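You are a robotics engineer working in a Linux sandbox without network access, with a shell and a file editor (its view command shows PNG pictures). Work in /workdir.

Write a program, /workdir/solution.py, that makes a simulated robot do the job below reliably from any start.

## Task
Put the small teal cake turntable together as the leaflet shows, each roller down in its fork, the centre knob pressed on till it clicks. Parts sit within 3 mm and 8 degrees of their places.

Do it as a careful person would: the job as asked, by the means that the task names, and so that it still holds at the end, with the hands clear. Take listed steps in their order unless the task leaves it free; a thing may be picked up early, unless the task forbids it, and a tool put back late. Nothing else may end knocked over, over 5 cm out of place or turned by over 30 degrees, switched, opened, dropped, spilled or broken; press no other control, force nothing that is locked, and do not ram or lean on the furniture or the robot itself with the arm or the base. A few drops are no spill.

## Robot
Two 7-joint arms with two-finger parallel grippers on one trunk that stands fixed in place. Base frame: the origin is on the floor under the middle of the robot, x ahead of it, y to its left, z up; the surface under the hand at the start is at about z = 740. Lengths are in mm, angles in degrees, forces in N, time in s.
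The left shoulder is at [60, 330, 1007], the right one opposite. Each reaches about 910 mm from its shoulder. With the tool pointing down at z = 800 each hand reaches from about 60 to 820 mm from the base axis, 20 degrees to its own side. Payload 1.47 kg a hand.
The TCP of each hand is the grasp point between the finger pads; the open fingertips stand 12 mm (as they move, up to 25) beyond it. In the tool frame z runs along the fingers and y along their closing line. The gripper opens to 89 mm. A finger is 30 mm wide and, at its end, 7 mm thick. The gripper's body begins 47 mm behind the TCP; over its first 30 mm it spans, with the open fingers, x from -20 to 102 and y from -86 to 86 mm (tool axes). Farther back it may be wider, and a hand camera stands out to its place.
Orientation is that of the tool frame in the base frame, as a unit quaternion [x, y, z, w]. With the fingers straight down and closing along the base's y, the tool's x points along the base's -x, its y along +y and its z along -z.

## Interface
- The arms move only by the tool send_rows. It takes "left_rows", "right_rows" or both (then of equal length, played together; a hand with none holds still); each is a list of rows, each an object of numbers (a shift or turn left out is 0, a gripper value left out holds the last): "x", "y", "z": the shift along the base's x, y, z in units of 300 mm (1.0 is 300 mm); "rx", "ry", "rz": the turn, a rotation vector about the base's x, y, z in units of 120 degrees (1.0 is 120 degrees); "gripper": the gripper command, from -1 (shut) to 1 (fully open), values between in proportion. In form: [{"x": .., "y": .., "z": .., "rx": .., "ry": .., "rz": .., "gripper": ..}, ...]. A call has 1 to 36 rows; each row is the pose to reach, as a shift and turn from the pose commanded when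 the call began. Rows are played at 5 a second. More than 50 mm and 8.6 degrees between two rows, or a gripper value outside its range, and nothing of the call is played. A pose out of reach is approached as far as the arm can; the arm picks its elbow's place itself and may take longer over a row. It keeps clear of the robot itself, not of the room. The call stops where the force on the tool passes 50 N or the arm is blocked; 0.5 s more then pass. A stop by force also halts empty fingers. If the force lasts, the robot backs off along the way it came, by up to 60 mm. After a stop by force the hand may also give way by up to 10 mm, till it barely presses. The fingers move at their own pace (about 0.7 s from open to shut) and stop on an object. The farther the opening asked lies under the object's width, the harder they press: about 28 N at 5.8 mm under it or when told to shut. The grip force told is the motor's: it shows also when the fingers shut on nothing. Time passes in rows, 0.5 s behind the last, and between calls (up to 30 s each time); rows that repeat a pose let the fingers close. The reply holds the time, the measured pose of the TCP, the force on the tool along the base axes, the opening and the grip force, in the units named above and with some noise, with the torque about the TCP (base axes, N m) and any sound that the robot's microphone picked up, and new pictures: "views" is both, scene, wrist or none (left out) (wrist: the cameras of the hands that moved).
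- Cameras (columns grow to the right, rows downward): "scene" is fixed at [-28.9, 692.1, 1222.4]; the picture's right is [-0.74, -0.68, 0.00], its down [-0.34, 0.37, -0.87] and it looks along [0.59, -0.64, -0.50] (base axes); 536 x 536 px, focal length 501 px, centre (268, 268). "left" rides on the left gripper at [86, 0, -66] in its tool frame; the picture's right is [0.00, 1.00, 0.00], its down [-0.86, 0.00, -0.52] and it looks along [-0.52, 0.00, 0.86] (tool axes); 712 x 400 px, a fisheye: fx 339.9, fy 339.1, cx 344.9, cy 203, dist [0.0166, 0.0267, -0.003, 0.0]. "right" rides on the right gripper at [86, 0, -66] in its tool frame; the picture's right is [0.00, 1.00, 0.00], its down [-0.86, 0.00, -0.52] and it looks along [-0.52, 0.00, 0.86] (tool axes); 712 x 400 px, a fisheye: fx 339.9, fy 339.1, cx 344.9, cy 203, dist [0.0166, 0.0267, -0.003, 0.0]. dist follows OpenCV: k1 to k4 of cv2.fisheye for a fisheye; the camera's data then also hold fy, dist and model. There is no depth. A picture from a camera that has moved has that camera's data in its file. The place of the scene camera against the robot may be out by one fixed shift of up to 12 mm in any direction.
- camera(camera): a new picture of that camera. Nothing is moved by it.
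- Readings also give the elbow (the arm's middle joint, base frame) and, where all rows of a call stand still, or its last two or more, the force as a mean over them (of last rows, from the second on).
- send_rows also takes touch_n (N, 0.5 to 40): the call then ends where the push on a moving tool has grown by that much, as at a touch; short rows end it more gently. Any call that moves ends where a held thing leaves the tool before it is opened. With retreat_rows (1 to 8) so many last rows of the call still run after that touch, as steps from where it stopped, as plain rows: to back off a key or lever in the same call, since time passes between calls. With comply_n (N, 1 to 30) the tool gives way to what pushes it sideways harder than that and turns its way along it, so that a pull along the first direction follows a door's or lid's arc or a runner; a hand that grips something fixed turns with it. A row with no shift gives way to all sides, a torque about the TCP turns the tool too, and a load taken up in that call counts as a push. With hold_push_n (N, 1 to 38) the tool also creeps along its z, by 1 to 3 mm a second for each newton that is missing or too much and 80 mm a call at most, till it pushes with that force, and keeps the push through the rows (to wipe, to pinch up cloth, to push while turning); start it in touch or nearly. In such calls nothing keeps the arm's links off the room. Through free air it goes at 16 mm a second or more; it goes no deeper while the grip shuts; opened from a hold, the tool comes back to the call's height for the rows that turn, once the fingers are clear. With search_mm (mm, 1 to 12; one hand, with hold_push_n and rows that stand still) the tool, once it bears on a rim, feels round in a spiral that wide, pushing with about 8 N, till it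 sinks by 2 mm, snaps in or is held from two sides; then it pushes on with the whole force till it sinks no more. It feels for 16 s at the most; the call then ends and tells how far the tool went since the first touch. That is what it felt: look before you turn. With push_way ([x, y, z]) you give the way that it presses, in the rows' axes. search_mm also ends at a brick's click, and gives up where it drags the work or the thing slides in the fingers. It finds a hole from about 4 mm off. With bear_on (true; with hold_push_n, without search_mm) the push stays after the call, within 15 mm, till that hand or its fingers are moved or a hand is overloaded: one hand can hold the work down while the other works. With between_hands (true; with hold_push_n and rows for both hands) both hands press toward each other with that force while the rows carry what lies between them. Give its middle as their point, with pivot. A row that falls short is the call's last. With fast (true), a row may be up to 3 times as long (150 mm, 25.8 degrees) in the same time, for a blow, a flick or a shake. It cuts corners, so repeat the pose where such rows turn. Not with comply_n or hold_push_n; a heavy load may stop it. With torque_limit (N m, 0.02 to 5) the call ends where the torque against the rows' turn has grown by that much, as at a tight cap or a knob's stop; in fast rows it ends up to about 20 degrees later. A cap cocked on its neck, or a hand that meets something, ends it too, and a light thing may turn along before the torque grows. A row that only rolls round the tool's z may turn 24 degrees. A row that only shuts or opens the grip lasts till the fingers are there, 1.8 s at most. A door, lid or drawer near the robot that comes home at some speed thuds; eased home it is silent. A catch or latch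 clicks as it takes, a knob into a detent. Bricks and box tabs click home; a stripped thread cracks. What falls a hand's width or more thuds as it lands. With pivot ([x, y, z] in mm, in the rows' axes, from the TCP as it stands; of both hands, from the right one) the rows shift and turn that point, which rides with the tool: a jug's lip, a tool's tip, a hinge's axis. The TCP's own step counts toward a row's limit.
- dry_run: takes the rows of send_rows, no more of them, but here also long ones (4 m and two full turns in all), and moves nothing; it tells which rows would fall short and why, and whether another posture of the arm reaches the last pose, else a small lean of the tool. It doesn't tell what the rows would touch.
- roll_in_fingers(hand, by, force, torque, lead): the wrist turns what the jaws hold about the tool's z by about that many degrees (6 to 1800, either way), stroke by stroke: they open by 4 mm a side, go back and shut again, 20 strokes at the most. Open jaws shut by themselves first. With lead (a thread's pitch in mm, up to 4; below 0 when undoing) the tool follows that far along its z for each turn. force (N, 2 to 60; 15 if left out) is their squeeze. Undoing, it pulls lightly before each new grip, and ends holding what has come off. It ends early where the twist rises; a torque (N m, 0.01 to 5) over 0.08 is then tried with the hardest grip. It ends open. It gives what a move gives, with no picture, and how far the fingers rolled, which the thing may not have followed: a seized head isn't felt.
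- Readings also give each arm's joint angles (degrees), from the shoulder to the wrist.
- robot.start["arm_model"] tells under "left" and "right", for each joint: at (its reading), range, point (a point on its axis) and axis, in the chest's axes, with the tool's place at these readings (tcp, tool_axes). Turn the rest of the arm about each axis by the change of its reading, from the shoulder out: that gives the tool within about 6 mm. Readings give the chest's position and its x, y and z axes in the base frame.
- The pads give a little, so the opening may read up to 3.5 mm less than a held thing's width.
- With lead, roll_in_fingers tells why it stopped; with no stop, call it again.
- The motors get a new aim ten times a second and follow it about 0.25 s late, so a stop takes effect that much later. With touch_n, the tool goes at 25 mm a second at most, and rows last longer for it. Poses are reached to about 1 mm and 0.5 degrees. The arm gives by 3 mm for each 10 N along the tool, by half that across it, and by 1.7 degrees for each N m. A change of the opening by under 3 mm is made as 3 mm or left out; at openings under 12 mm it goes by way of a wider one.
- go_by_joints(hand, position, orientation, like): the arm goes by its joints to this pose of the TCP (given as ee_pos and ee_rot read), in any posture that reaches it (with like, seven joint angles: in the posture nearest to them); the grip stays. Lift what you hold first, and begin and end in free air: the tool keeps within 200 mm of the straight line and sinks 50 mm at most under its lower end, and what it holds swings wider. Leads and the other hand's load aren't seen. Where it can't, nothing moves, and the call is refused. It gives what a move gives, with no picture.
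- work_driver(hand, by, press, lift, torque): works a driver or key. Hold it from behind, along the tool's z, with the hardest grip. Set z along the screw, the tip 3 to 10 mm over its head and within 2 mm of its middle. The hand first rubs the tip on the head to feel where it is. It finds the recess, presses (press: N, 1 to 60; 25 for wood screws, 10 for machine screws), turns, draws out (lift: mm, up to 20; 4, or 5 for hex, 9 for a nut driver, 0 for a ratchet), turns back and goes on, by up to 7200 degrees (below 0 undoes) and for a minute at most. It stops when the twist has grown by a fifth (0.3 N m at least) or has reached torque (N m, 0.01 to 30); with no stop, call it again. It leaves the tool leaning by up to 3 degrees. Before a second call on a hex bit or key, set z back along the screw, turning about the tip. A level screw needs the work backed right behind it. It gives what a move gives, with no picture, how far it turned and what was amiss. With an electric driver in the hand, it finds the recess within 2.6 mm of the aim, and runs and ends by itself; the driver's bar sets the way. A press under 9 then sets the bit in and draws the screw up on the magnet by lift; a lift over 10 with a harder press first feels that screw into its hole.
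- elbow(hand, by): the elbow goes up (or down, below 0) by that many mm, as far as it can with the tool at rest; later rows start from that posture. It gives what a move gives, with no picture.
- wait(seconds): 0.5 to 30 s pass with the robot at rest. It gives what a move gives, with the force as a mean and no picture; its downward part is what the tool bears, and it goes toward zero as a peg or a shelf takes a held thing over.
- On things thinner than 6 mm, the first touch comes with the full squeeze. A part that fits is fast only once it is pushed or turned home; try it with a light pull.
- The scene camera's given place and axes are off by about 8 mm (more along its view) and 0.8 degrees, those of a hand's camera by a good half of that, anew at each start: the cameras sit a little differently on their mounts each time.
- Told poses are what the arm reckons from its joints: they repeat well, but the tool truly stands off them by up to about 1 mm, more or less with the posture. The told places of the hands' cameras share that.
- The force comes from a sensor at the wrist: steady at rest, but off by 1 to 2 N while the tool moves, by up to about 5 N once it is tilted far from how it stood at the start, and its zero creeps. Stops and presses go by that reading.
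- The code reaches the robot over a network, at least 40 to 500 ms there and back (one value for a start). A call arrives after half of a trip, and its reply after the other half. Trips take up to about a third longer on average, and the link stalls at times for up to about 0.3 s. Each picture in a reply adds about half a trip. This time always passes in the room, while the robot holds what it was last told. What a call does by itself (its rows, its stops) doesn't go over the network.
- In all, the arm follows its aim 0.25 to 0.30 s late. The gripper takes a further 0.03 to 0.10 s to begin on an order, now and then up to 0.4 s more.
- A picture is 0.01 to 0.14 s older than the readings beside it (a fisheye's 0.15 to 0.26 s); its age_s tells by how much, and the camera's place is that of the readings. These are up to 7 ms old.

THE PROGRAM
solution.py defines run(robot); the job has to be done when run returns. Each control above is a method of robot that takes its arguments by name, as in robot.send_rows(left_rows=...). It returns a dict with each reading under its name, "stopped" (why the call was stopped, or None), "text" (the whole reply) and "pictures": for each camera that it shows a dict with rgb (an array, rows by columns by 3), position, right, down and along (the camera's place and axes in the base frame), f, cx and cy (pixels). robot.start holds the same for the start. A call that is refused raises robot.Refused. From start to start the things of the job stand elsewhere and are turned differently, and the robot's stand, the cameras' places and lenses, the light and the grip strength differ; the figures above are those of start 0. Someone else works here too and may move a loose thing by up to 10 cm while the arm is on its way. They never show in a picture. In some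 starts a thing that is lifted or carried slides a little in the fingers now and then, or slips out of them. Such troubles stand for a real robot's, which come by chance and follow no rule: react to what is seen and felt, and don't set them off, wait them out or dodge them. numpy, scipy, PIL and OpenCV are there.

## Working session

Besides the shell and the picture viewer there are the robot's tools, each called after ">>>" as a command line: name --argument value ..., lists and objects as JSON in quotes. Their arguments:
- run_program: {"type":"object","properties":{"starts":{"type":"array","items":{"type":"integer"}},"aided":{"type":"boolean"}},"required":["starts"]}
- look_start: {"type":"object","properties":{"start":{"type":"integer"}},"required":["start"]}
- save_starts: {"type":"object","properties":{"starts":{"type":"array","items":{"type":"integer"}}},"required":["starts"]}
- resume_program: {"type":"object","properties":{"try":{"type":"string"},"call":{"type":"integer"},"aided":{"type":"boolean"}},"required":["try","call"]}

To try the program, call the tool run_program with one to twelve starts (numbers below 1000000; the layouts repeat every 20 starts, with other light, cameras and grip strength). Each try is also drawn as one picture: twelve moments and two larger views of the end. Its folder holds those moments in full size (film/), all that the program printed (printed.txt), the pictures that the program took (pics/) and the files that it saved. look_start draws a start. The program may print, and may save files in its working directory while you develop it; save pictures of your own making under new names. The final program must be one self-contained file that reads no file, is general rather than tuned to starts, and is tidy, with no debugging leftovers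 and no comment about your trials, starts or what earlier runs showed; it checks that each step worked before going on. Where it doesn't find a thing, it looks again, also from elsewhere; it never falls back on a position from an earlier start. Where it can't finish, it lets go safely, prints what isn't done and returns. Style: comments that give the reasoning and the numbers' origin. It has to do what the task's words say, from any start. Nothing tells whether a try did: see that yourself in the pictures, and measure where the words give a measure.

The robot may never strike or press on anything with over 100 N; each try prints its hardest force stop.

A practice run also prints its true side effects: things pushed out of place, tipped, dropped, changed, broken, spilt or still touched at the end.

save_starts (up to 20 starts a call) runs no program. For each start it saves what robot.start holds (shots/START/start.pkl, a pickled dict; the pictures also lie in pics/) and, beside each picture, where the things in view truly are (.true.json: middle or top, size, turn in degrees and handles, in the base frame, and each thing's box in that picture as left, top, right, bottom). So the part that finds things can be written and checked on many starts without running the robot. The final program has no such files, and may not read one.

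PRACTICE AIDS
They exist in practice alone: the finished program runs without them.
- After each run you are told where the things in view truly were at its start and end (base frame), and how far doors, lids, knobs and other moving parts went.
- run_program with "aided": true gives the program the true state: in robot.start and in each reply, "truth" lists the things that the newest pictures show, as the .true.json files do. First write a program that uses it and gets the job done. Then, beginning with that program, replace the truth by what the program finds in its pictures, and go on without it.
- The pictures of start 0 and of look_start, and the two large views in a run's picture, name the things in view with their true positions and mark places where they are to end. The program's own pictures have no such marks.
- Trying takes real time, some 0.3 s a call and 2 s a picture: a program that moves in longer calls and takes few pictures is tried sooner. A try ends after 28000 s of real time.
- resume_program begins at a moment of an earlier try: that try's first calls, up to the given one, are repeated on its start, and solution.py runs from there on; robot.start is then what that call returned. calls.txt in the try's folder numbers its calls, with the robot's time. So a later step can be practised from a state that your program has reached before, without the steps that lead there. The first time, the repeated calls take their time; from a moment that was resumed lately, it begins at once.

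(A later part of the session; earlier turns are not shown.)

```bash
cd /workdir; cat dev/build.sh; wc -l dev/p*.py; cat dev/p4_job.py
```

```text
#!/bin/bash
cd /workdir/dev
if [ "$1" = final ]; then cat p1_head.py p2_vision.py p3_hand.py p4_job.py > ../solution.py; else cat p1_head.py p2_vision.py p3_hand.py p4_job.py footer.py $1 > ../solution.py; fi
python3 -m py_compile ../solution.py && wc -l ../solution.py; rm -rf ../__pycache__
   132 dev/p1_head.py
   487 dev/p2_v021.py
   551 dev/p2_v031.py
   551 dev/p2_vision.py
   134 dev/p3_hand.py
   134 dev/p3_v021.py
   133 dev/p3_v026.py
   686 dev/p4_job.py
   529 dev/p4_v021.py
   582 dev/p4_v026.py
   634 dev/p4_v031.py
  4553 total


# -------------------------------------------------------------------------------------- bench

FOREARM_END = np.array([0.0, 0.0, -247.0])      # the wrist's centre, in the tool frame
# The work's area, from the left end of the leaflet's lower edge: the table's front edge, the back
# wall, and to either side the line beyond which other things stand, with their height.
FRONT, WALL = -270.0, 121.0
BEHIND_ROLLERS = 45.0   # the holder's rim and the gap behind the table: the wall is no nearer
LEFT, LEFT_H, RIGHT, RIGHT_H = 295.0, 130.0, -475.0, 65.0
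TIN_END, FAR_LEFT = -150.0, 345.0       # behind the tin at the front, the left is free further out
HOLDER_FRONT, HOLDER_H = -75.0, 12.0    # the rollers' holder stands left of the leaflet


class Bench:
    """What is known to stand on the table, and how much room that leaves the hand."""

    def __init__(self, foot, leaflet):
        self.table = foot.place[2] - TRACK_H
        self.leaflet = leaflet.at_height(self.table)
        self.poses = {THE_FOOT: [foot], **{part: [] for part in STEPS}}     # as last seen
        self.felt = []      # where the fingertips were stopped by something
        self.wall = WALL

    @property
    def foot(self):
        return self.poses[THE_FOOT][0]

    def seat(self, part):
        return Pose(self.foot.place + part.seat * Z)

    def note(self, part, pose):
        others = [known for known in self.poses[part] if apart(known.place, pose.place) > 18]
        self.poses[part] = [pose] + (others if part is A_ROLLER else [])
        if part is A_ROLLER and math.isclose(pose.place[2], self.table + POCKET_H + part.radius):
            self.wall = max(self.wall, self.leaflet.inverse()(pose.place)[0] + BEHIND_ROLLERS)

    def forget(self, part, place):
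        self.poses[part] = [known for known in self.poses[part] if apart(known.place, place) > 18]

    def posts(self, but=None):
        """The things as cylinders, without the one whose centre is at the place but."""
        posts = [post for part, poses in self.poses.items() for pose in poses
                 if but is None or np.linalg.norm(pose.place - but) > 6
                 for post in part.posts(pose) if but is None or apart(post[0], but) > 6]
        return posts + [(place, 4.0, place[2]) for place in self.felt]

    def possible(self, part, place):
        """Whether a part can be there: not in the leaflet's drawings, nor inside foot or platter."""
        x, y, z = self.leaflet.inverse()(place)
        inside = any(apart(place, pose.place) < large.radius and place[2] < pose.place[2]
                     for large in (THE_FOOT, THE_PLATTER) for pose in self.poses[large])
        return (0 < z < 85 and FRONT - 50 < x < (WALL if y > 0 else 0)
                and RIGHT - 70 < y < LEFT + 70 and not (inside and part.radius < 50))

    def room(self, points):
        """The least gap between the points and the tall things: leaflet, wall and the neighbours'."""
        x, y, z = self.leaflet.inverse()(points).T
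        before = -(turn('y', LEAFLET_LEAN)[:, 0] @ (x, y, z - STAND_H))
        left = np.where(x < TIN_END, LEFT, FAR_LEFT)
        return min(np.maximum(before, y).min(), self.wall - x.max(),
                   np.maximum(left - y, z - LEFT_H).min(), np.maximum(y - RIGHT, z - RIGHT_H).min())

    def clearance(self, points, posts):
        """The same for all things. Heights are surer than places, so a gap above counts fourfold."""
        gaps = [np.maximum(apart(points.T, place) - radius, 4 * (points[:, 2] - top)).min()
                for place, radius, top in posts]
        return min(self.room(points), 4 * (points[:, 2].min() - self.table), *gaps)

    def hides(self, place, eye):
        """Whether the platter is in the line of sight to a small part at a place."""
        ray = np.linspace(place, eye, 40).T
        return any(np.any((apart(ray, pose.place) < THE_PLATTER.radius + THE_KNOB.radius)
                          & (ray[2] < pose.place[2]) & (ray[2] > pose.place[2] - THE_PLATTER.below))
                   for pose in self.poses[THE_PLATTER])

    def lift_over(self, points, floor, above, around):
        """How much higher the points have to be, to pass floor above the table and clear all things."""
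        x, y, z = self.leaflet.inverse()(points).T
        on_holder = (x > HOLDER_FRONT) & (y > -around)
        lifts = [top + above - points[apart(points.T, place) < radius + around, 2].min(initial=np.inf)
                 for place, radius, top in self.posts()]
        return max(floor - z.min(), HOLDER_H + above - z[on_holder].min(initial=np.inf), *lifts)

    def rested(self, part, pose):
        """The pose made exact where the part stands level on the table or in the holder."""
        tilt = 90 * round(pose.tilt / 90)
        swing = np.cross(Z, pose.axis)
        swing *= (tilt - pose.tilt) / max(np.linalg.norm(swing), 1e-9)
        level = Pose(pose.place, Rotation.from_rotvec(swing, degrees=True).as_matrix() @ pose.axes)
        z = self.table + part.depth(level)
        if part is A_ROLLER and pose.place[2] > z + POCKET_H / 2:
            z += POCKET_H
        # Two views tell a small part's height to about 4 mm only; a large one may lean by a little.
        slack = 10 if part.radius < 50 else 2.5
        rests = abs(pose.tilt - tilt) < slack and abs(pose.place[2] - z) < 4.5
        return level.at_height(z) if rests else pose

    def platter_way(self):
        """Places of the platter's middle on its way to the spindle."""
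        return [place for pose in self.poses[THE_PLATTER]
                for place in np.linspace(pose.place, self.foot.place, 5)[1:]]

    def free_spot(self, part, near):
        """The place on the open table, close to near, with most room for a part and the hand."""
        margin = max(part.radius, 50)
        spots = self.leaflet(box(np.arange(FRONT + margin + 10, -50 - margin, 15),
                                 np.arange(RIGHT + margin + 30, LEFT - margin - 10, 15), (0,)))
        taken = [(place, radius) for place, radius, _ in self.posts(but=near)]
        if part is THE_KNOB:
            taken += [(place, THE_FOOT.radius) for place in self.platter_way()]
        gaps = np.min([apart(spots.T, place) - radius for place, radius in taken], axis=0)
        return spots[np.argmax(np.minimum(gaps - part.radius, 70) - apart(spots.T, near) / 15)]


# ---------------------------------------------------------------------------------------- job

STEPS = (THE_BUSH, THE_CAGE, A_ROLLER, THE_PLATTER, THE_KNOB)
PARKED = Pose((330, -430, 1060), tool_axes(-30))        # the right hand, clear of the left arm
HOME = Pose((420, 400, 970), tool_axes(15, -10))        # the left hand, high above the table
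HOME_JOINTS = [43, -18, -50, 126, -13, 76, -165]        # elbow out and up, the last joint unwound
LEANS = (-55, 25)       # beyond these the gripper's back or its camera comes down to the table
EMPTY_H = 80.0          # empty fingers travel this high, above the finished turntable's 68 mm
# Most parts are round and would roll off the narrow table after a fall. So they are carried just
# above whatever is beneath them, slowly, and the rollers only to the side away from the front edge.
CARRY_H = 6.0
CARRY_STEP = 10.0       # to a row: 50 mm a second
LOADING_SIDE = 35.0     # the bearing from the spindle at which a fork gets its roller
SEATED = 2.2            # a part this near to its seat is in place; the task allows 3
FIRM = (37.0, 45.0)     # push fits take up to about 35 N; the arm stops itself at 50
ROUNDS = 50             # a dozen do the job where nothing goes wrong
PATIENCE = 12           # mishaps in a row
SEARCHES = 4            # of the whole table, in vain


def aimed(place, distance, yaw, lean):
    """The tool's pose that has a place in the middle of the camera's picture."""
    axes = tool_axes(yaw, lean)
    return Pose(place - axes @ (CAMERA_AT + distance * CAMERA_LOOKS), axes)


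def upright_lean(part, held):
    """The tool's lean at which a held part stands as it has to."""
    if by_faces(held):
        return 0.0
    lean = 180 + math.degrees(math.atan2(held.axis[0], held.axis[2])) - part.tilt
    return wrap(lean, 180 if part.either_way else 360)


def in_fork(roller, fork):
    """A roller has 1 mm of play in its fork; one that rests on the posts stands at least 8 higher."""
    return np.linalg.norm(roller.place - fork.place) < 4.5 and abs(roller.axis @ fork.axis) > 0.98


def turn_to_load(fork):
    return wrap(LOADING_SIDE - bearing(fork.axis))


class Job:
    def __init__(self, robot):
        self.hand, self.idle_hand = Hand(robot, 'left'), Hand(robot, 'right')
        self.bench = None
        self.part = self.held = None    # the part in the fingers, and its pose in the tool frame
        self.due = THE_BUSH             # the first step not yet seen done
        self.felt_home = None           # the part that the fingers last felt to be home
        self.filled = []                # the forks last seen with a roller
        self.mishaps = 0                # since the last progress
        self.vain_searches = 0

    def left_to_fit(self):
        return STEPS[STEPS.index(self.due):]

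    # ---- moving

    def strain(self, tool, place, outline, posts, margin=12):
        """How awkward a pose of the tool is for work at a place: 10 is easy, 100 hardly possible."""
        wrist = tool(FOREARM_END) - SHOULDER
        # The last joint has its stop near swing 0, and the elbow has to make up for less. After
        # a mishap another side is favoured, so that the same thing isn't tried again.
        swing = wrist_yaw(tool) - bearing(wrist)
        favoured = (60, 120, 20)[self.mishaps % 3]
        return (abs(swing - favoured) / 25 + max(0, 15 - swing, swing - 225) ** 2 / 40
                + max(0, np.linalg.norm(wrist) - 665, 270 - np.hypot(*wrist[:2])) ** 2 / 15
                + max(0, -75 - wrist_yaw(tool), wrist_yaw(tool) - 250) * 10
                + max(0, margin - self.bench.clearance(tool(outline), posts)) ** 2 / 2
                + 40 * self.bench.hides(place, tool(CAMERA_AT)))

    def easiest(self, tools, opening, place):
        """The least strain among poses of the tool, and that pose. It may touch what is at the place."""
        outline, posts = hand_outline(opening), self.bench.posts(but=place)
        strains = [self.strain(tool, place, outline, posts) for tool in tools]
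        return min(strains), tools[np.argmin(strains)]

    def outline(self):
        """Points on the hand and on what it holds."""
        points = hand_outline(self.hand.opening)
        return np.vstack([points, self.held(self.part.outline())]) if self.part else points

    def lift(self, tool, outline):
        """How far a pose of the tool lies under the height for travelling."""
        if not self.part:
            return max(0.0, self.bench.lift_over(tool(outline), EMPTY_H, 10, 20))
        gap = CARRY_H + self.part.radius / 30       # a part may hang 2 degrees off level
        return self.bench.lift_over(tool(outline), gap, gap, 8)

    def rise(self):
        tool = self.hand.aim
        lift = self.lift(tool, self.outline())
        if lift > 1:
            self.hand.move(tool + lift * Z, step=CARRY_STEP if self.part else 16)

    def travel(self, goal, opening=None):
        """Go to a pose: up, across above the things, round the leaflet's edge if need be, and down."""
        bench, hand = self.bench, self.hand
        # The knuckles spread with the fingers, so these close before the way and open after it.
        if opening is not None and opening < hand.opening - 3:
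            hand.grip(opening)
        start, outline, step = hand.aim, self.outline(), CARRY_STEP if self.part else 25

        def drawn_back(tool):
            """110 mm before the leaflet, where the camera can swing all round."""
            x = bench.leaflet.inverse()(tool.place)[0]
            return tool + min(0, -110 - x) * bench.leaflet.axes[:, 0]

        def way_by(*corners):
            way = [start]
            for corner in (*corners, goal):
                way += between(way[-1], corner, step)
            heights = [tool.place[2] + self.lift(tool, outline) for tool in way]
            # The arm cuts corners, so each height holds from a row before to a row after.
            return [tool.at_height(z) for tool, z in zip(way, ndimage.maximum_filter1d(heights, 3))]

        def cost(way):
            """Its length, the more so where less than 30 mm are left; in steps that miss no leaflet."""
            fine = [tool for pair in zip([start, *way], [*way, goal]) for tool in between(*pair, 4)]
            return sum(4 + max(0, 30 - bench.room(tool(outline))) ** 2 for tool in fine)

        detours = ((), (start,), (goal,), (start, goal))
        way = min((way_by(*map(drawn_back, ends)) for ends in detours), key=cost)
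        hand.move(*way, way[-1], goal, step=1.2 * step)
        if opening is not None and opening > hand.opening + 3:
            hand.grip(opening)

    def unwind(self):
        """Work near the last joint's stop swings the elbow in, and fingers in line with the forearm
        flip the wrist over. Either costs reach, so go back to the first posture."""
        if not -85 < self.hand.joints[2] < 20 or abs(self.hand.joints[4]) > 90:
            self.travel(Pose((370, 300, HOME.place[2]), self.hand.pose.axes))
            with contextlib.suppress(Mishap):       # refused, the work goes on in the present posture
                self.hand.unwind(HOME, HOME_JOINTS)

    # ---- looking

    def survey(self):
        """Get the arms ready and take stock of the table; if that fails, from further back or ahead."""
        for x in (420, 360, 480, 420):
            try:
                self.idle_hand.move(PARKED)
                self.hand.unwind(HOME, HOME_JOINTS)
                self.hand.grip(OPEN)
                return self.take_stock(x)
            except Mishap as mishap:
                print(f'Looking again: {mishap}')
                self.hand.go(self.hand.aim.at_height(HOME.place[2]))
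        raise Unfinished('the foot and the leaflet were not found')

    def take_stock(self, x):
        """Find the foot, calibrate the camera on it, then find the leaflet and the loose parts."""
        hand, views, close = self.hand, [], []
        hand.mount = np.zeros(6)
        for y in (420, 300, 170, 40, -90):
            hand.move(Pose((x, y, HOME.place[2]), HOME.axes))
< truncated lines 290-407 >
...[]
        for fork in THE_CAGE.forks(cage.at_height(seat.place[2])):
            roller, share = A_ROLLER.fit(views, fork, 1, 3, 3)
            if share > 0.35 and in_fork(roller, fork):
                self.filled.append(fork)
                self.bench.forget(A_ROLLER, fork.place)
            else:
                empty.append(fork)
        return sorted(empty, key=lambda fork: abs(turn_to_load(fork)))

    def follow(self, views):
        """Follow the turntable by its track, or by the platter that hides that. False if it is gone."""
        bench = self.bench
        part = THE_PLATTER if self.due is THE_KNOB else THE_FOOT
        before = bench.poses[part][0]
        pose, share = part.fit(views, before, 4, 0.1)
        if share < 0.22:    # cage, rollers and fingers may hide three quarters of the track
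            return False
        bench.note(part, pose)
        bench.note(THE_FOOT, Pose(pose.place).at_height(bench.table + TRACK_H))
        return True

    def next_step(self):
        """Look at the turntable. Gives the first part that is not in place, its seat, and its pose
        if it has stuck on its way down there; None when all is done."""
        bench = self.bench
        views = self.look_at(bench.foot.place + 15 * Z, 220)
        if self.due is THE_PLATTER:
            pose = self.on_spindle(THE_PLATTER, views)
            if pose and self.is_high(THE_PLATTER, pose):
                return THE_PLATTER, None, pose
            if not pose:
                self.notice(views)
                if all(apart(p.place, bench.foot.place) < 170 for p in bench.poses[THE_PLATTER]):
                    return THE_PLATTER, None, None      # fallen on the turntable, it has to go aside
            self.due = THE_KNOB if pose else A_ROLLER
        if not self.follow(views):
            top = THE_FOOT
            if self.due is THE_KNOB:
                top = self.due = THE_PLATTER            # the next round tells if it is still on
            pose = self.find(top)
            if pose.tilt < 4 and abs(pose.place[2] - bench.seat(top).place[2]) < 5:
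                bench.note(THE_FOOT, Pose(pose.place).at_height(bench.table + TRACK_H))
            raise Mishap(f'the {top.name} has been moved')
        # Cage and rollers are checked anew for as long as they can be seen.
        for part in STEPS[STEPS.index(THE_CAGE if self.due is A_ROLLER else self.due):]:
            self.due = part
            if part is A_ROLLER:
                seat, pose = next(iter(self.empty_forks(views)), None), None
            else:
                pose = None if part is THE_PLATTER else self.on_spindle(part, views)
                seat = None if pose else bench.seat(part)
            if seat:
                self.notice(views)      # what may lie in the part's way
                return part, seat, None
            if pose and self.is_high(part, pose):
                return part, None, pose
        return None

    def to_take(self, part, seat):
        """The part, its pose and its seat; or, with no seat, the part that has to go aside first.

        The platter's rim is 95 mm out. To see and take the knob beside it, the upright hand needs
        40 more, and one that leans for a fallen knob 105. Nor is it carried over the knob.
        """
        bench = self.bench
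        if part is THE_PLATTER and seat:
            knob = self.find(THE_KNOB)
            in_the_way = any(apart(knob.place, place) < 145 for place in bench.platter_way())
            better_spot = apart(bench.free_spot(THE_KNOB, knob.place), knob.place) > 25
            if THE_KNOB.askew(knob) or (in_the_way and better_spot):
                return THE_KNOB, knob, None
        if part is THE_KNOB:
            knob = self.search(THE_KNOB)
            if knob and (knob.place[2] > bench.seat(THE_PLATTER).place[2] or
                         apart(knob.place, bench.foot.place) > (200 if THE_KNOB.askew(knob) else 135)):
                return THE_KNOB, knob, seat
            print('The platter has to come off again to get at the knob.')
            part, seat, self.due = THE_PLATTER, None, THE_PLATTER
        return part, self.find(part), seat

    # ---- handling

    def placing(self, part, held, seat):
        """The strain and the tool's pose for putting a held part on a seat."""
        lean = np.clip(upright_lean(part, held), *LEANS)
        yaws = range(-70, 250, 10)
        if seat.tilt > 45:
            yaws = bearing(seat.axis) + 90 * by_faces(held) + np.array([0, 180])
        tools = [Pose(seat.place, tool_axes(yaw, lean)) @ Pose(-held.place) for yaw in yaws]
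        return self.easiest(tools, part.width_in(held) + 10, seat.place)

    def choose_grip(self, part, pose, seat):
        """The part's pose in the tool frame for the grip that is easiest here and at its seat."""
        options = []
        for tools in part.grips(pose):
            opening = part.width_in(tools[0].inverse() @ pose) + 10
            # A round part can be put down at any turn; with the others the side matters there too.
            for group in [tools] if len(tools) > 2 else [[tool] for tool in tools]:
                strain, tool = self.easiest(group, opening, pose.place)
                held = tool.inverse() @ pose
                lean = upright_lean(part, held)
                if part.askew(pose) or seat is None:
                    # Let go within 20 degrees of upright, a part settles on its end.
                    strain += max(0, abs(lean - np.clip(lean, *LEANS)) - 20)
                else:
                    # Fingers that lean, stand aside or roll hold less of the part, and less exactly.
                    strain += abs(lean) / 2.5 + abs(held.place[0]) / 2 + 25 * abs(tool.axes[2, 1])
                    strain += self.placing(part, held, seat)[0]
                options.append((strain, held))
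        return min(options, key=lambda option: option[0])[1]

    def pick(self, part, pose, seat):
        hand, bench = self.hand, self.bench
        held = self.choose_grip(part, pose, seat)
        width, tool = part.width_in(held), pose @ held.inverse()
        # The last 22 mm go by touch, which spares low things but not the light leaflet.
        points = tool(hand_outline(width + 10))
        if min(bench.room(points), bench.clearance(points + 22 * Z, bench.posts(but=pose.place))) < 0:
            raise Mishap(f'there is no room to take the {part.name}')
        self.travel(tool + 28 * Z, width + 10)
        # A last look from the hand's own place cancels the arm's errors, and shows a late move.
        seen, share = part.fit([hand.look()], pose, 2, 0.1)
        if share < part.sure or apart(seen.place, pose.place) > 5:
            raise Mishap(f'the {part.name} is no longer there')
        tool = seen @ held.inverse()
        hand.move(tool + 22 * Z)
        if hand.go(tool, step=4, touch_n=6) and hand.pose.place[2] > tool.place[2] + 2:
            fingertips = box((0,), (-width / 2 - 9, width / 2 + 9), (tip_reach(width),))
            bench.felt.extend(hand.pose(fingertips))
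            raise Mishap(f'the fingers met something beside the {part.name}')
        hand.grip(width - 7)            # the full squeeze begins 5.8 mm under the width
        if not width - 4 < hand.opening < width + 2:        # the pads give by up to 3.5 mm
            hand.grip(width + 10)
            raise Mishap(f'the fingers did not close on the {part.name}')
        # Closing has drawn the part to the fingers' middle.
        self.part, self.held = part, Pose((hand.pose.inverse()(seen.place)) * (1, 0, 1), held.axes)
        bench.forget(part, pose.place)
        bench.felt.clear()
        self.felt_home, hand.heard_snap = None, False
        self.rise()

    def holds(self):
        """Fingers that have lost a part go on closing."""
        return self.hand.opening > self.part.width_in(self.held) - 4.5

    def check_grip(self):
        if not self.holds():
            raise Mishap(f'the {self.part.name} has slipped out')

    def release(self):
        """Open the fingers, note where that leaves the part, and rise."""
        part, pose = self.part, self.hand.pose @ self.held
        self.hand.grip(part.width_in(self.held) + (8 if part is A_ROLLER else 10))
        self.part = self.held = None
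        self.bench.note(part, pose)
        self.rise()

    def set_aside(self):
        """Put the held part down on the open table, as upright as the wrist can turn it."""
        part, hand = self.part, self.hand
        self.rise()
        spot = self.bench.free_spot(part, hand.pose.place)
        _, tool = self.placing(part, self.held, Pose(spot + 20 * Z))
        tool += (self.bench.table - tool(self.outline())[:, 2].min()) * Z
        self.travel(tool + 8 * Z)
        hand.go(tool + -2 * Z, step=3, touch_n=4)
        self.check_grip()
        self.release()

    def has_slid(self, view):
        """Whether the held part clearly shows elsewhere in the fingers than where it was gripped."""
        gripped = self.hand.pose @ self.held
        _, share = self.part.fit([view], gripped, 0.5, 0.5, 1, windows=(3, 3))
        pose, better = self.part.fit([view], gripped, 2, 2, 8, windows=(14, 8, 4, 3))
        return better > share + 0.3 and (np.linalg.norm(pose.place - gripped.place) > 1.5
                                         or angle_between(pose.axis, gripped.axis) > 4)

    def insert(self, seat):
        """Bring the held part above its seat, look, feel the way down and push it home."""
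        part, hand, bench = self.part, self.hand, self.bench
        _, tool = self.placing(part, self.held, seat)
        hover = self.lift(tool, self.outline()) * Z
        # A roller that is 2 mm off along its axle lands on the posts, so both ways are tried.
        for shift in (0, 2, -4) if part is A_ROLLER else (0, 0):
            tool += shift * seat.axis
            self.travel(tool + hover)
            view, before = hand.look(), bench.foot.place
            # Too little shows of a roller between the fingers; one that has slid is felt to stop early.
            if part is not A_ROLLER and self.has_slid(view):
                raise Mishap(f'the {part.name} has slid in the fingers')
            if part is not THE_PLATTER and not self.follow([view]):     # the platter hides the foot
                raise Mishap('the turntable is no longer there')
            tool += bench.foot.place - before
            # A roller is let go 3 mm early, where the fingertips still clear the fork's cheeks.
            hand.go(tool + hover, tool + (3 if part is A_ROLLER else -1.5) * Z, step=2.5, touch_n=6)
            self.check_grip()
            lift = hand.pose.place[2] - tool.place[2]
            if lift < part.rim:
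                break
        else:
            raise Mishap(f'the {part.name} does not go in')
        if part.push and lift > 1:
            hand.press(part.push)
        if part is THE_PLATTER and hand.pose.place[2] > tool.place[2] + 6:
            raise Mishap('the platter does not go down')        # let go there, it might slide off
        self.release()

    def press_home(self, part, pose):
        """Press with the fingertips on a part that has stuck on its way down, and feel if it is home."""
        hand, reach = self.hand, part.above + tip_reach(part.thumb)
        tools = [Pose(pose.place + reach * Z, tool_axes(yaw)) for yaw in range(-70, 250, 10)]
        _, tool = self.easiest(tools, part.thumb, pose.place)
        self.travel(tool + 25 * Z, part.thumb)
        hand.go(tool + -4 * Z, step=2, touch_n=4)
        hand.press(FIRM[self.mishaps > 0])
        lift = hand.pose.place[2] - reach - self.bench.seat(part).place[2]
        self.rise()
        if lift > 1.5 or (part is THE_KNOB and not hand.heard_snap and (lift > 0.8 or not self.mishaps)):
            raise Mishap(f'the {part.name} stays {lift:.0f} mm high')
        self.felt_home = part

    def turn_cage(self, by):
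        """Turn the cage where it sits, by its hub, with the fingertips above the rollers' axles."""
        hand, seat, opening = self.hand, self.bench.seat(THE_CAGE), THE_CAGE.width + 8
        grip, outline = grip_pose(0, 0, 0, -2, THE_CAGE.width), hand_outline(opening)
        ways = [[seat.turned('z', yaw + done * by) @ grip for done in (0, 0.25, 0.5, 0.75, 1)]
                for yaw in range(-70, 250, 10) if -70 <= yaw + by < 250]
        way = min(ways, key=lambda way: max(self.strain(tool, seat.place, outline, []) for tool in way))
        self.travel(way[0] + 36 * Z, opening)
        if hand.go(way[0], step=4, touch_n=6):
            raise Mishap('the fingers met something beside the hub')
        hand.grip(THE_CAGE.width - 3)
        stopped = hand.go(*way[1:])
        hand.grip(opening)
        self.rise()
        if stopped:
            raise Mishap(stopped)

    def free_hand(self):
        """After whatever happened, have the fingers empty, clear of the things and well turned."""
        if self.part and self.holds():
            self.set_aside()
        elif self.part:
            self.hand.wait(2)       # what has slipped out comes to rest
            pose = self.hand.pose @ self.held
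            self.bench.note(self.part, pose.at_height(self.bench.table + self.part.below))
            self.part = self.held = None
        self.rise()
        self.unwind()

    def assemble(self):
        for _ in range(ROUNDS):
            try:
                self.free_hand()
                step = self.next_step()
                if step and step[0] is A_ROLLER and abs(turn_to_load(step[1])) > 40:
                    self.turn_cage(turn_to_load(step[1]))
                    step = self.next_step()
                if step is None:
                    return
                part, seat, stuck = step
                if stuck and self.mishaps < 2:      # else it is taken off again
                    self.press_home(part, stuck)
                    continue
                part, pose, seat = self.to_take(part, seat)
                self.pick(part, pose, seat)
                if seat and not part.askew(pose):
                    self.insert(seat)
                    self.mishaps = 0
            except Mishap as mishap:
                print(f'Trying again: {mishap}')
                self.mishaps += 1
                if self.mishaps >= PATIENCE:
                    break
        raise Unfinished('it has been tried often enough')

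    def withdraw(self):
        """Leave the hand empty and high above the table."""
        for _ in range(3):
            try:
                self.free_hand()
                return self.travel(HOME, OPEN)
            except Mishap as mishap:
                print(f'Withdrawing again: {mishap}')


def run(robot):
    job = Job(robot)
    try:
        job.survey()
        job.assemble()
        print('The turntable is together.')
    except (Unfinished, Mishap) as reason:
        print('Not fitted:', ', '.join(part.name for part in job.left_to_fit()) + f' ({reason}).')
    if job.bench:
        job.withdraw()
```

```bash
cd /workdir; cat dev/p1_head.py; cat dev/p3_hand.py
```

```text
"""Assemble the small cake turntable in the order of its leaflet.

1 foot (stays where it stands), 2 bush onto the spindle, 3 roller cage over the bush,
4 five rollers into the forks, 5 platter onto the spindle, 6 knob pressed on till it clicks.

The fits leave 1.5 to 2.5 mm of lead-in, less than the error of the hand camera's given
mount, so that camera is first calibrated on the foot's track. Every part is then located by
fitting its outline to the pictures: before it is gripped, in the fingers, and once in place.
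The work goes in rounds. Each begins with a look at the turntable and does what is missing
there, so a part that was moved, has slipped or did not go home is simply taken up again.

Lengths are in mm, angles in degrees, forces in N.
"""
import contextlib
import itertools
import math
import re

import cv2
import numpy as np
from scipy import ndimage
from scipy.optimize import least_squares
from scipy.spatial.transform import Rotation

# The sizes of the parts, here and in their shapes below, were measured in calibrated pictures.
TABLE_Z = 740.0          # from the task; the calibration refines it
TRACK_H = 20.3           # the foot's grey track above the table
SPINDLE_H = 41.7         # the spindle's tip above the track
FORK_R = 52.0            # a roller's centre from the spindle
HOLE_AT = 31.0           # the platter's two finger holes from its middle
POCKET_H = 8.0           # a roller in the holder above one on the table
LEAFLET_LEAN = 20.0      # the leaflet leans back by this much
STAND_H = 8.0            # its lower edge above the table

X, Y, Z = np.eye(3)


class Unfinished(Exception):
    """The job can't go on."""


class Mishap(Exception):
    """This go at a step failed; the step may be tried again."""


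def turn(axes, degrees):
    return Rotation.from_euler(axes, degrees, degrees=True).as_matrix()


def wrap(angle, period=360.0):
    return (angle + period / 2) % period - period / 2


def bearing(vector):
    return math.degrees(math.atan2(vector[1], vector[0]))


def apart(a, b):
    """Distance between two places, seen from above."""
    return np.hypot(a[0] - b[0], a[1] - b[1])


def nearest_first(places, to):
    return sorted(places, key=lambda place: apart(place, to))


def angle_between(a, b):
    """Of two unit vectors."""
    return math.degrees(math.acos(np.clip(a @ b, -1, 1)))


def box(xs, ys, zs):
    return np.array(list(itertools.product(xs, ys, zs)), float)


def circle(radius, z=0.0, count=48):
    angles = np.arange(count) * 2 * np.pi / count
    return np.column_stack([radius * np.cos(angles), radius * np.sin(angles), np.full(count, z)])


def tip_reach(opening):
    """How far the fingertips stand beyond the TCP: they swing on 55 mm links, 12 mm when open."""
    return math.sqrt(55.0 ** 2 - (opening / 2 - 8.9) ** 2) - 30.0


def tool_axes(yaw, lean=0.0):
    """Fingers down, the camera looking towards yaw. A lean above 0 takes the wrist to its side."""
    return turn('ZY', (yaw, 180 - lean))


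class Pose:
    """A place with three axes. A part's z is the axis of its bore or axle."""

    def __init__(self, place, axes=np.eye(3)):
        self.place, self.axes = np.array(place, float), axes
        self.axis = axes[:, 2]

    def __call__(self, points):
        return points @ self.axes.T + self.place

    def __matmul__(self, inner):
        return Pose(self(inner.place), self.axes @ inner.axes)

    def __add__(self, shift):
        return Pose(self.place + shift, self.axes)

    def inverse(self):
        return Pose(-self.place @ self.axes, self.axes.T)

    def turned(self, own_axis, degrees):
        return Pose(self.place, self.axes @ turn(own_axis, degrees))

    def at_height(self, z):
        return Pose((*self.place[:2], z), self.axes)

    @property
    def tilt(self):
        return angle_between(self.axis, Z)

    @property
    def yaw(self):
        return bearing(self.axes[:, 1]) - 90


def grip_pose(lean, offset, roll, depth, width):
    """The tool's pose for a grip on a part at the origin, offset from the fingers' middle.

    The lowest corner of the open fingertips (30 by 7 mm) comes to lie depth under the origin.
    """
    axes = turn('x', roll) @ tool_axes(0, lean)
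    corner = (box((-15, 15), (-width / 2 - 11, width / 2 + 11), (tip_reach(width),)) @ axes[2]).min()
    return Pose(-axes @ (offset, 0, (corner + depth - offset * axes[2, 0]) / axes[2, 2]), axes)


# -------------------------------------------------------------------------------------- hands

OPEN = 89.0
GIVE = 0.42             # mm that the arm yields for each newton along the tool, as measured
FIRMEST = 38.0          # the most that hold_push_n takes
SHOULDER = np.array([60.0, 330.0, 1007.0])      # the left one, whose arm does the work
STRETCH = 22            # rows to a call: at 8 degrees each they stay under half a turn
CAMERA_AT, CAMERA_LOOKS = np.array([86.0, 0.0, -66.0]), np.array([-0.517, 0.0, 0.856])


def wrist_yaw(tool):
    """Between -90 and 270, the span that the last joint covers without unwinding."""
    return wrap(tool.yaw - 90) + 90


def between(start, goal, step):
    """Poses of the tool on the straight way, at most step mm and 8 degrees apart."""
    yaw, last_yaw = wrist_yaw(start), wrist_yaw(goal)
    leaning, last_leaning = turn('z', -yaw) @ start.axes, turn('z', -last_yaw) @ goal.axes
    swing = Rotation.from_matrix(last_leaning @ leaning.T).as_rotvec(degrees=True)
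    shift = goal.place - start.place
    count = math.ceil(max(np.linalg.norm(shift) / step, math.hypot(last_yaw - yaw, *swing) / 8, 1))
    return [Pose(start.place + done * shift, turn('z', yaw + done * (last_yaw - yaw))
                 @ Rotation.from_rotvec(done * swing, degrees=True).as_matrix() @ leaning)
            for done in np.arange(1, count + 1) / count]


def hand_outline(opening):
    """Points on the outside of the gripper, in the tool frame."""
    inner, tip = opening / 2, tip_reach(opening)
    half = np.vstack([
        box((-15, -5, 5, 15), (inner, inner + 7), (tip,)),          # fingertip
        box((-15, 0, 15), (inner + 11,), (tip - 9, tip - 40)),      # finger
        box((-7, 7), (32 + 0.43 * opening,), (-33,)),               # link
        box((-7, 7), (53 + 0.37 * opening,), (-48,)),               # knuckle
        box((-20, 28), (0, 26, 52), (-47,)),                        # body
        box((-37, 37), (0, 42), (-150, -200)),                      # flange
        box((-50, 50), (0, 50), (-250,)),                           # wrist
        box((-55,), (15,), (-85, -118)),                            # the box on its back
        box((75, 107), (15,), (-66, -97))])                         # camera
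    return np.vstack([half, half * (1, -1, 1)])


class Hand:
    """One arm with its gripper and camera."""

    def __init__(self, robot, side):
        self.robot, self.side = robot, side
        self.mount = np.zeros(6)
        self.heard_snap = False
        self.take(robot.start)
        self.aim = self.pose        # the pose that the rows of the next call start from

    def take(self, reply):
        self.reply = reply
        self.pose = Pose(reply[self.side + '_ee_pos'],
                         Rotation.from_quat(reply[self.side + '_ee_rot']).as_matrix())
        self.opening = reply[self.side + '_grip_width']
        self.force = np.array(reply[self.side + '_contact_force'], float)
        self.joints = reply[self.side + '_joint angles']
        self.heard_snap |= bool(re.search(r'heard:.*(snap|click)', reply['text']))

    def call(self, control, **arguments):
        """Gives why the call was stopped, or None."""
        try:
            self.take(control(**arguments))
        except self.robot.Refused as refusal:
            raise Mishap(f'a call was refused: {refusal}')
        return self.reply['stopped']

    def send(self, rows, **options):
        return self.call(self.robot.send_rows, **{self.side + '_rows': rows}, **options)

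    def row(self, pose):
        swing = Rotation.from_matrix(pose.axes @ self.aim.axes.T).as_rotvec(degrees=True)
        return dict(zip(('x', 'y', 'z', 'rx', 'ry', 'rz'),
                        map(float, [*(pose.place - self.aim.place) / 300, *swing / 120])))

    def go(self, *goals, step=40.0, **options):
        """Go through the poses, step mm a row at the most. Gives why it was stopped, or None."""
        way = [self.aim]
        for goal in goals:
            way += between(way[-1], goal, step)
        for first in range(1, len(way), STRETCH):
            stretch = way[first:first + STRETCH]
            stopped = self.send([self.row(pose) for pose in stretch], **options)
            miss = self.pose.place - stretch[-1].place
            both = Rotation.from_matrix([stretch[-1].axes, self.pose.axes])
            if stopped or np.linalg.norm(miss) > 6 or (both[0] * both[1].inv()).magnitude() > 0.045:
                self.aim = self.pose
                return stopped or 'the arm fell short'
            # A call ends some 0.4 mm off, anew each time, so only part of a miss is worth chasing.
            self.aim = Pose(stretch[-1].place + 0.4 * miss, both.mean([0.6, 0.4]).as_matrix())
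        return None

    def move(self, *goals, **options):
        """A move that has to arrive."""
        stopped = self.go(*goals, **options)
        if stopped:
            raise Mishap(stopped)

    def unwind(self, goal, joints):
        self.call(self.robot.go_by_joints, hand=self.side, position=goal.place.tolist(),
                  orientation=Rotation.from_matrix(goal.axes).as_quat().tolist(), like=joints)
        self.aim = self.pose

    def grip(self, opening):
        self.send([{'gripper': opening / 44.5 - 1}])

    def wait(self, seconds):
        self.call(self.robot.wait, seconds=seconds)

    def look(self):
        """A picture is up to 0.26 s older than its camera's place, so the arm rests first."""
        self.wait(0.5)
        return View(self.robot.camera(camera=self.side)['pictures'][self.side], self)

    def press(self, force):
        """Push down for 2.4 s, then take the load off."""
        rest = self.force[2]
        # Under load the arm yields away from its shoulder; a slant of 1 in 10 makes up for that.
        inward = (SHOULDER - self.pose.place) * (1, 1, 0)
        way = 0.1 * inward / np.linalg.norm(inward) - Z
        stopped = self.send([{}] * 12, hold_push_n=min(force, FIRMEST), push_way=way.tolist())
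        if force > FIRMEST and not stopped:
            self.send([{'z': -GIVE * (force - FIRMEST) / 300}] * 4)
        # Fingers that opened under the arm's spring would shoot down past the part.
        for _ in range(4):
            self.aim = self.pose
            if self.force[2] - rest < 3:
                break
            self.go(self.pose + GIVE * (self.force[2] - rest) * Z, step=4)
```

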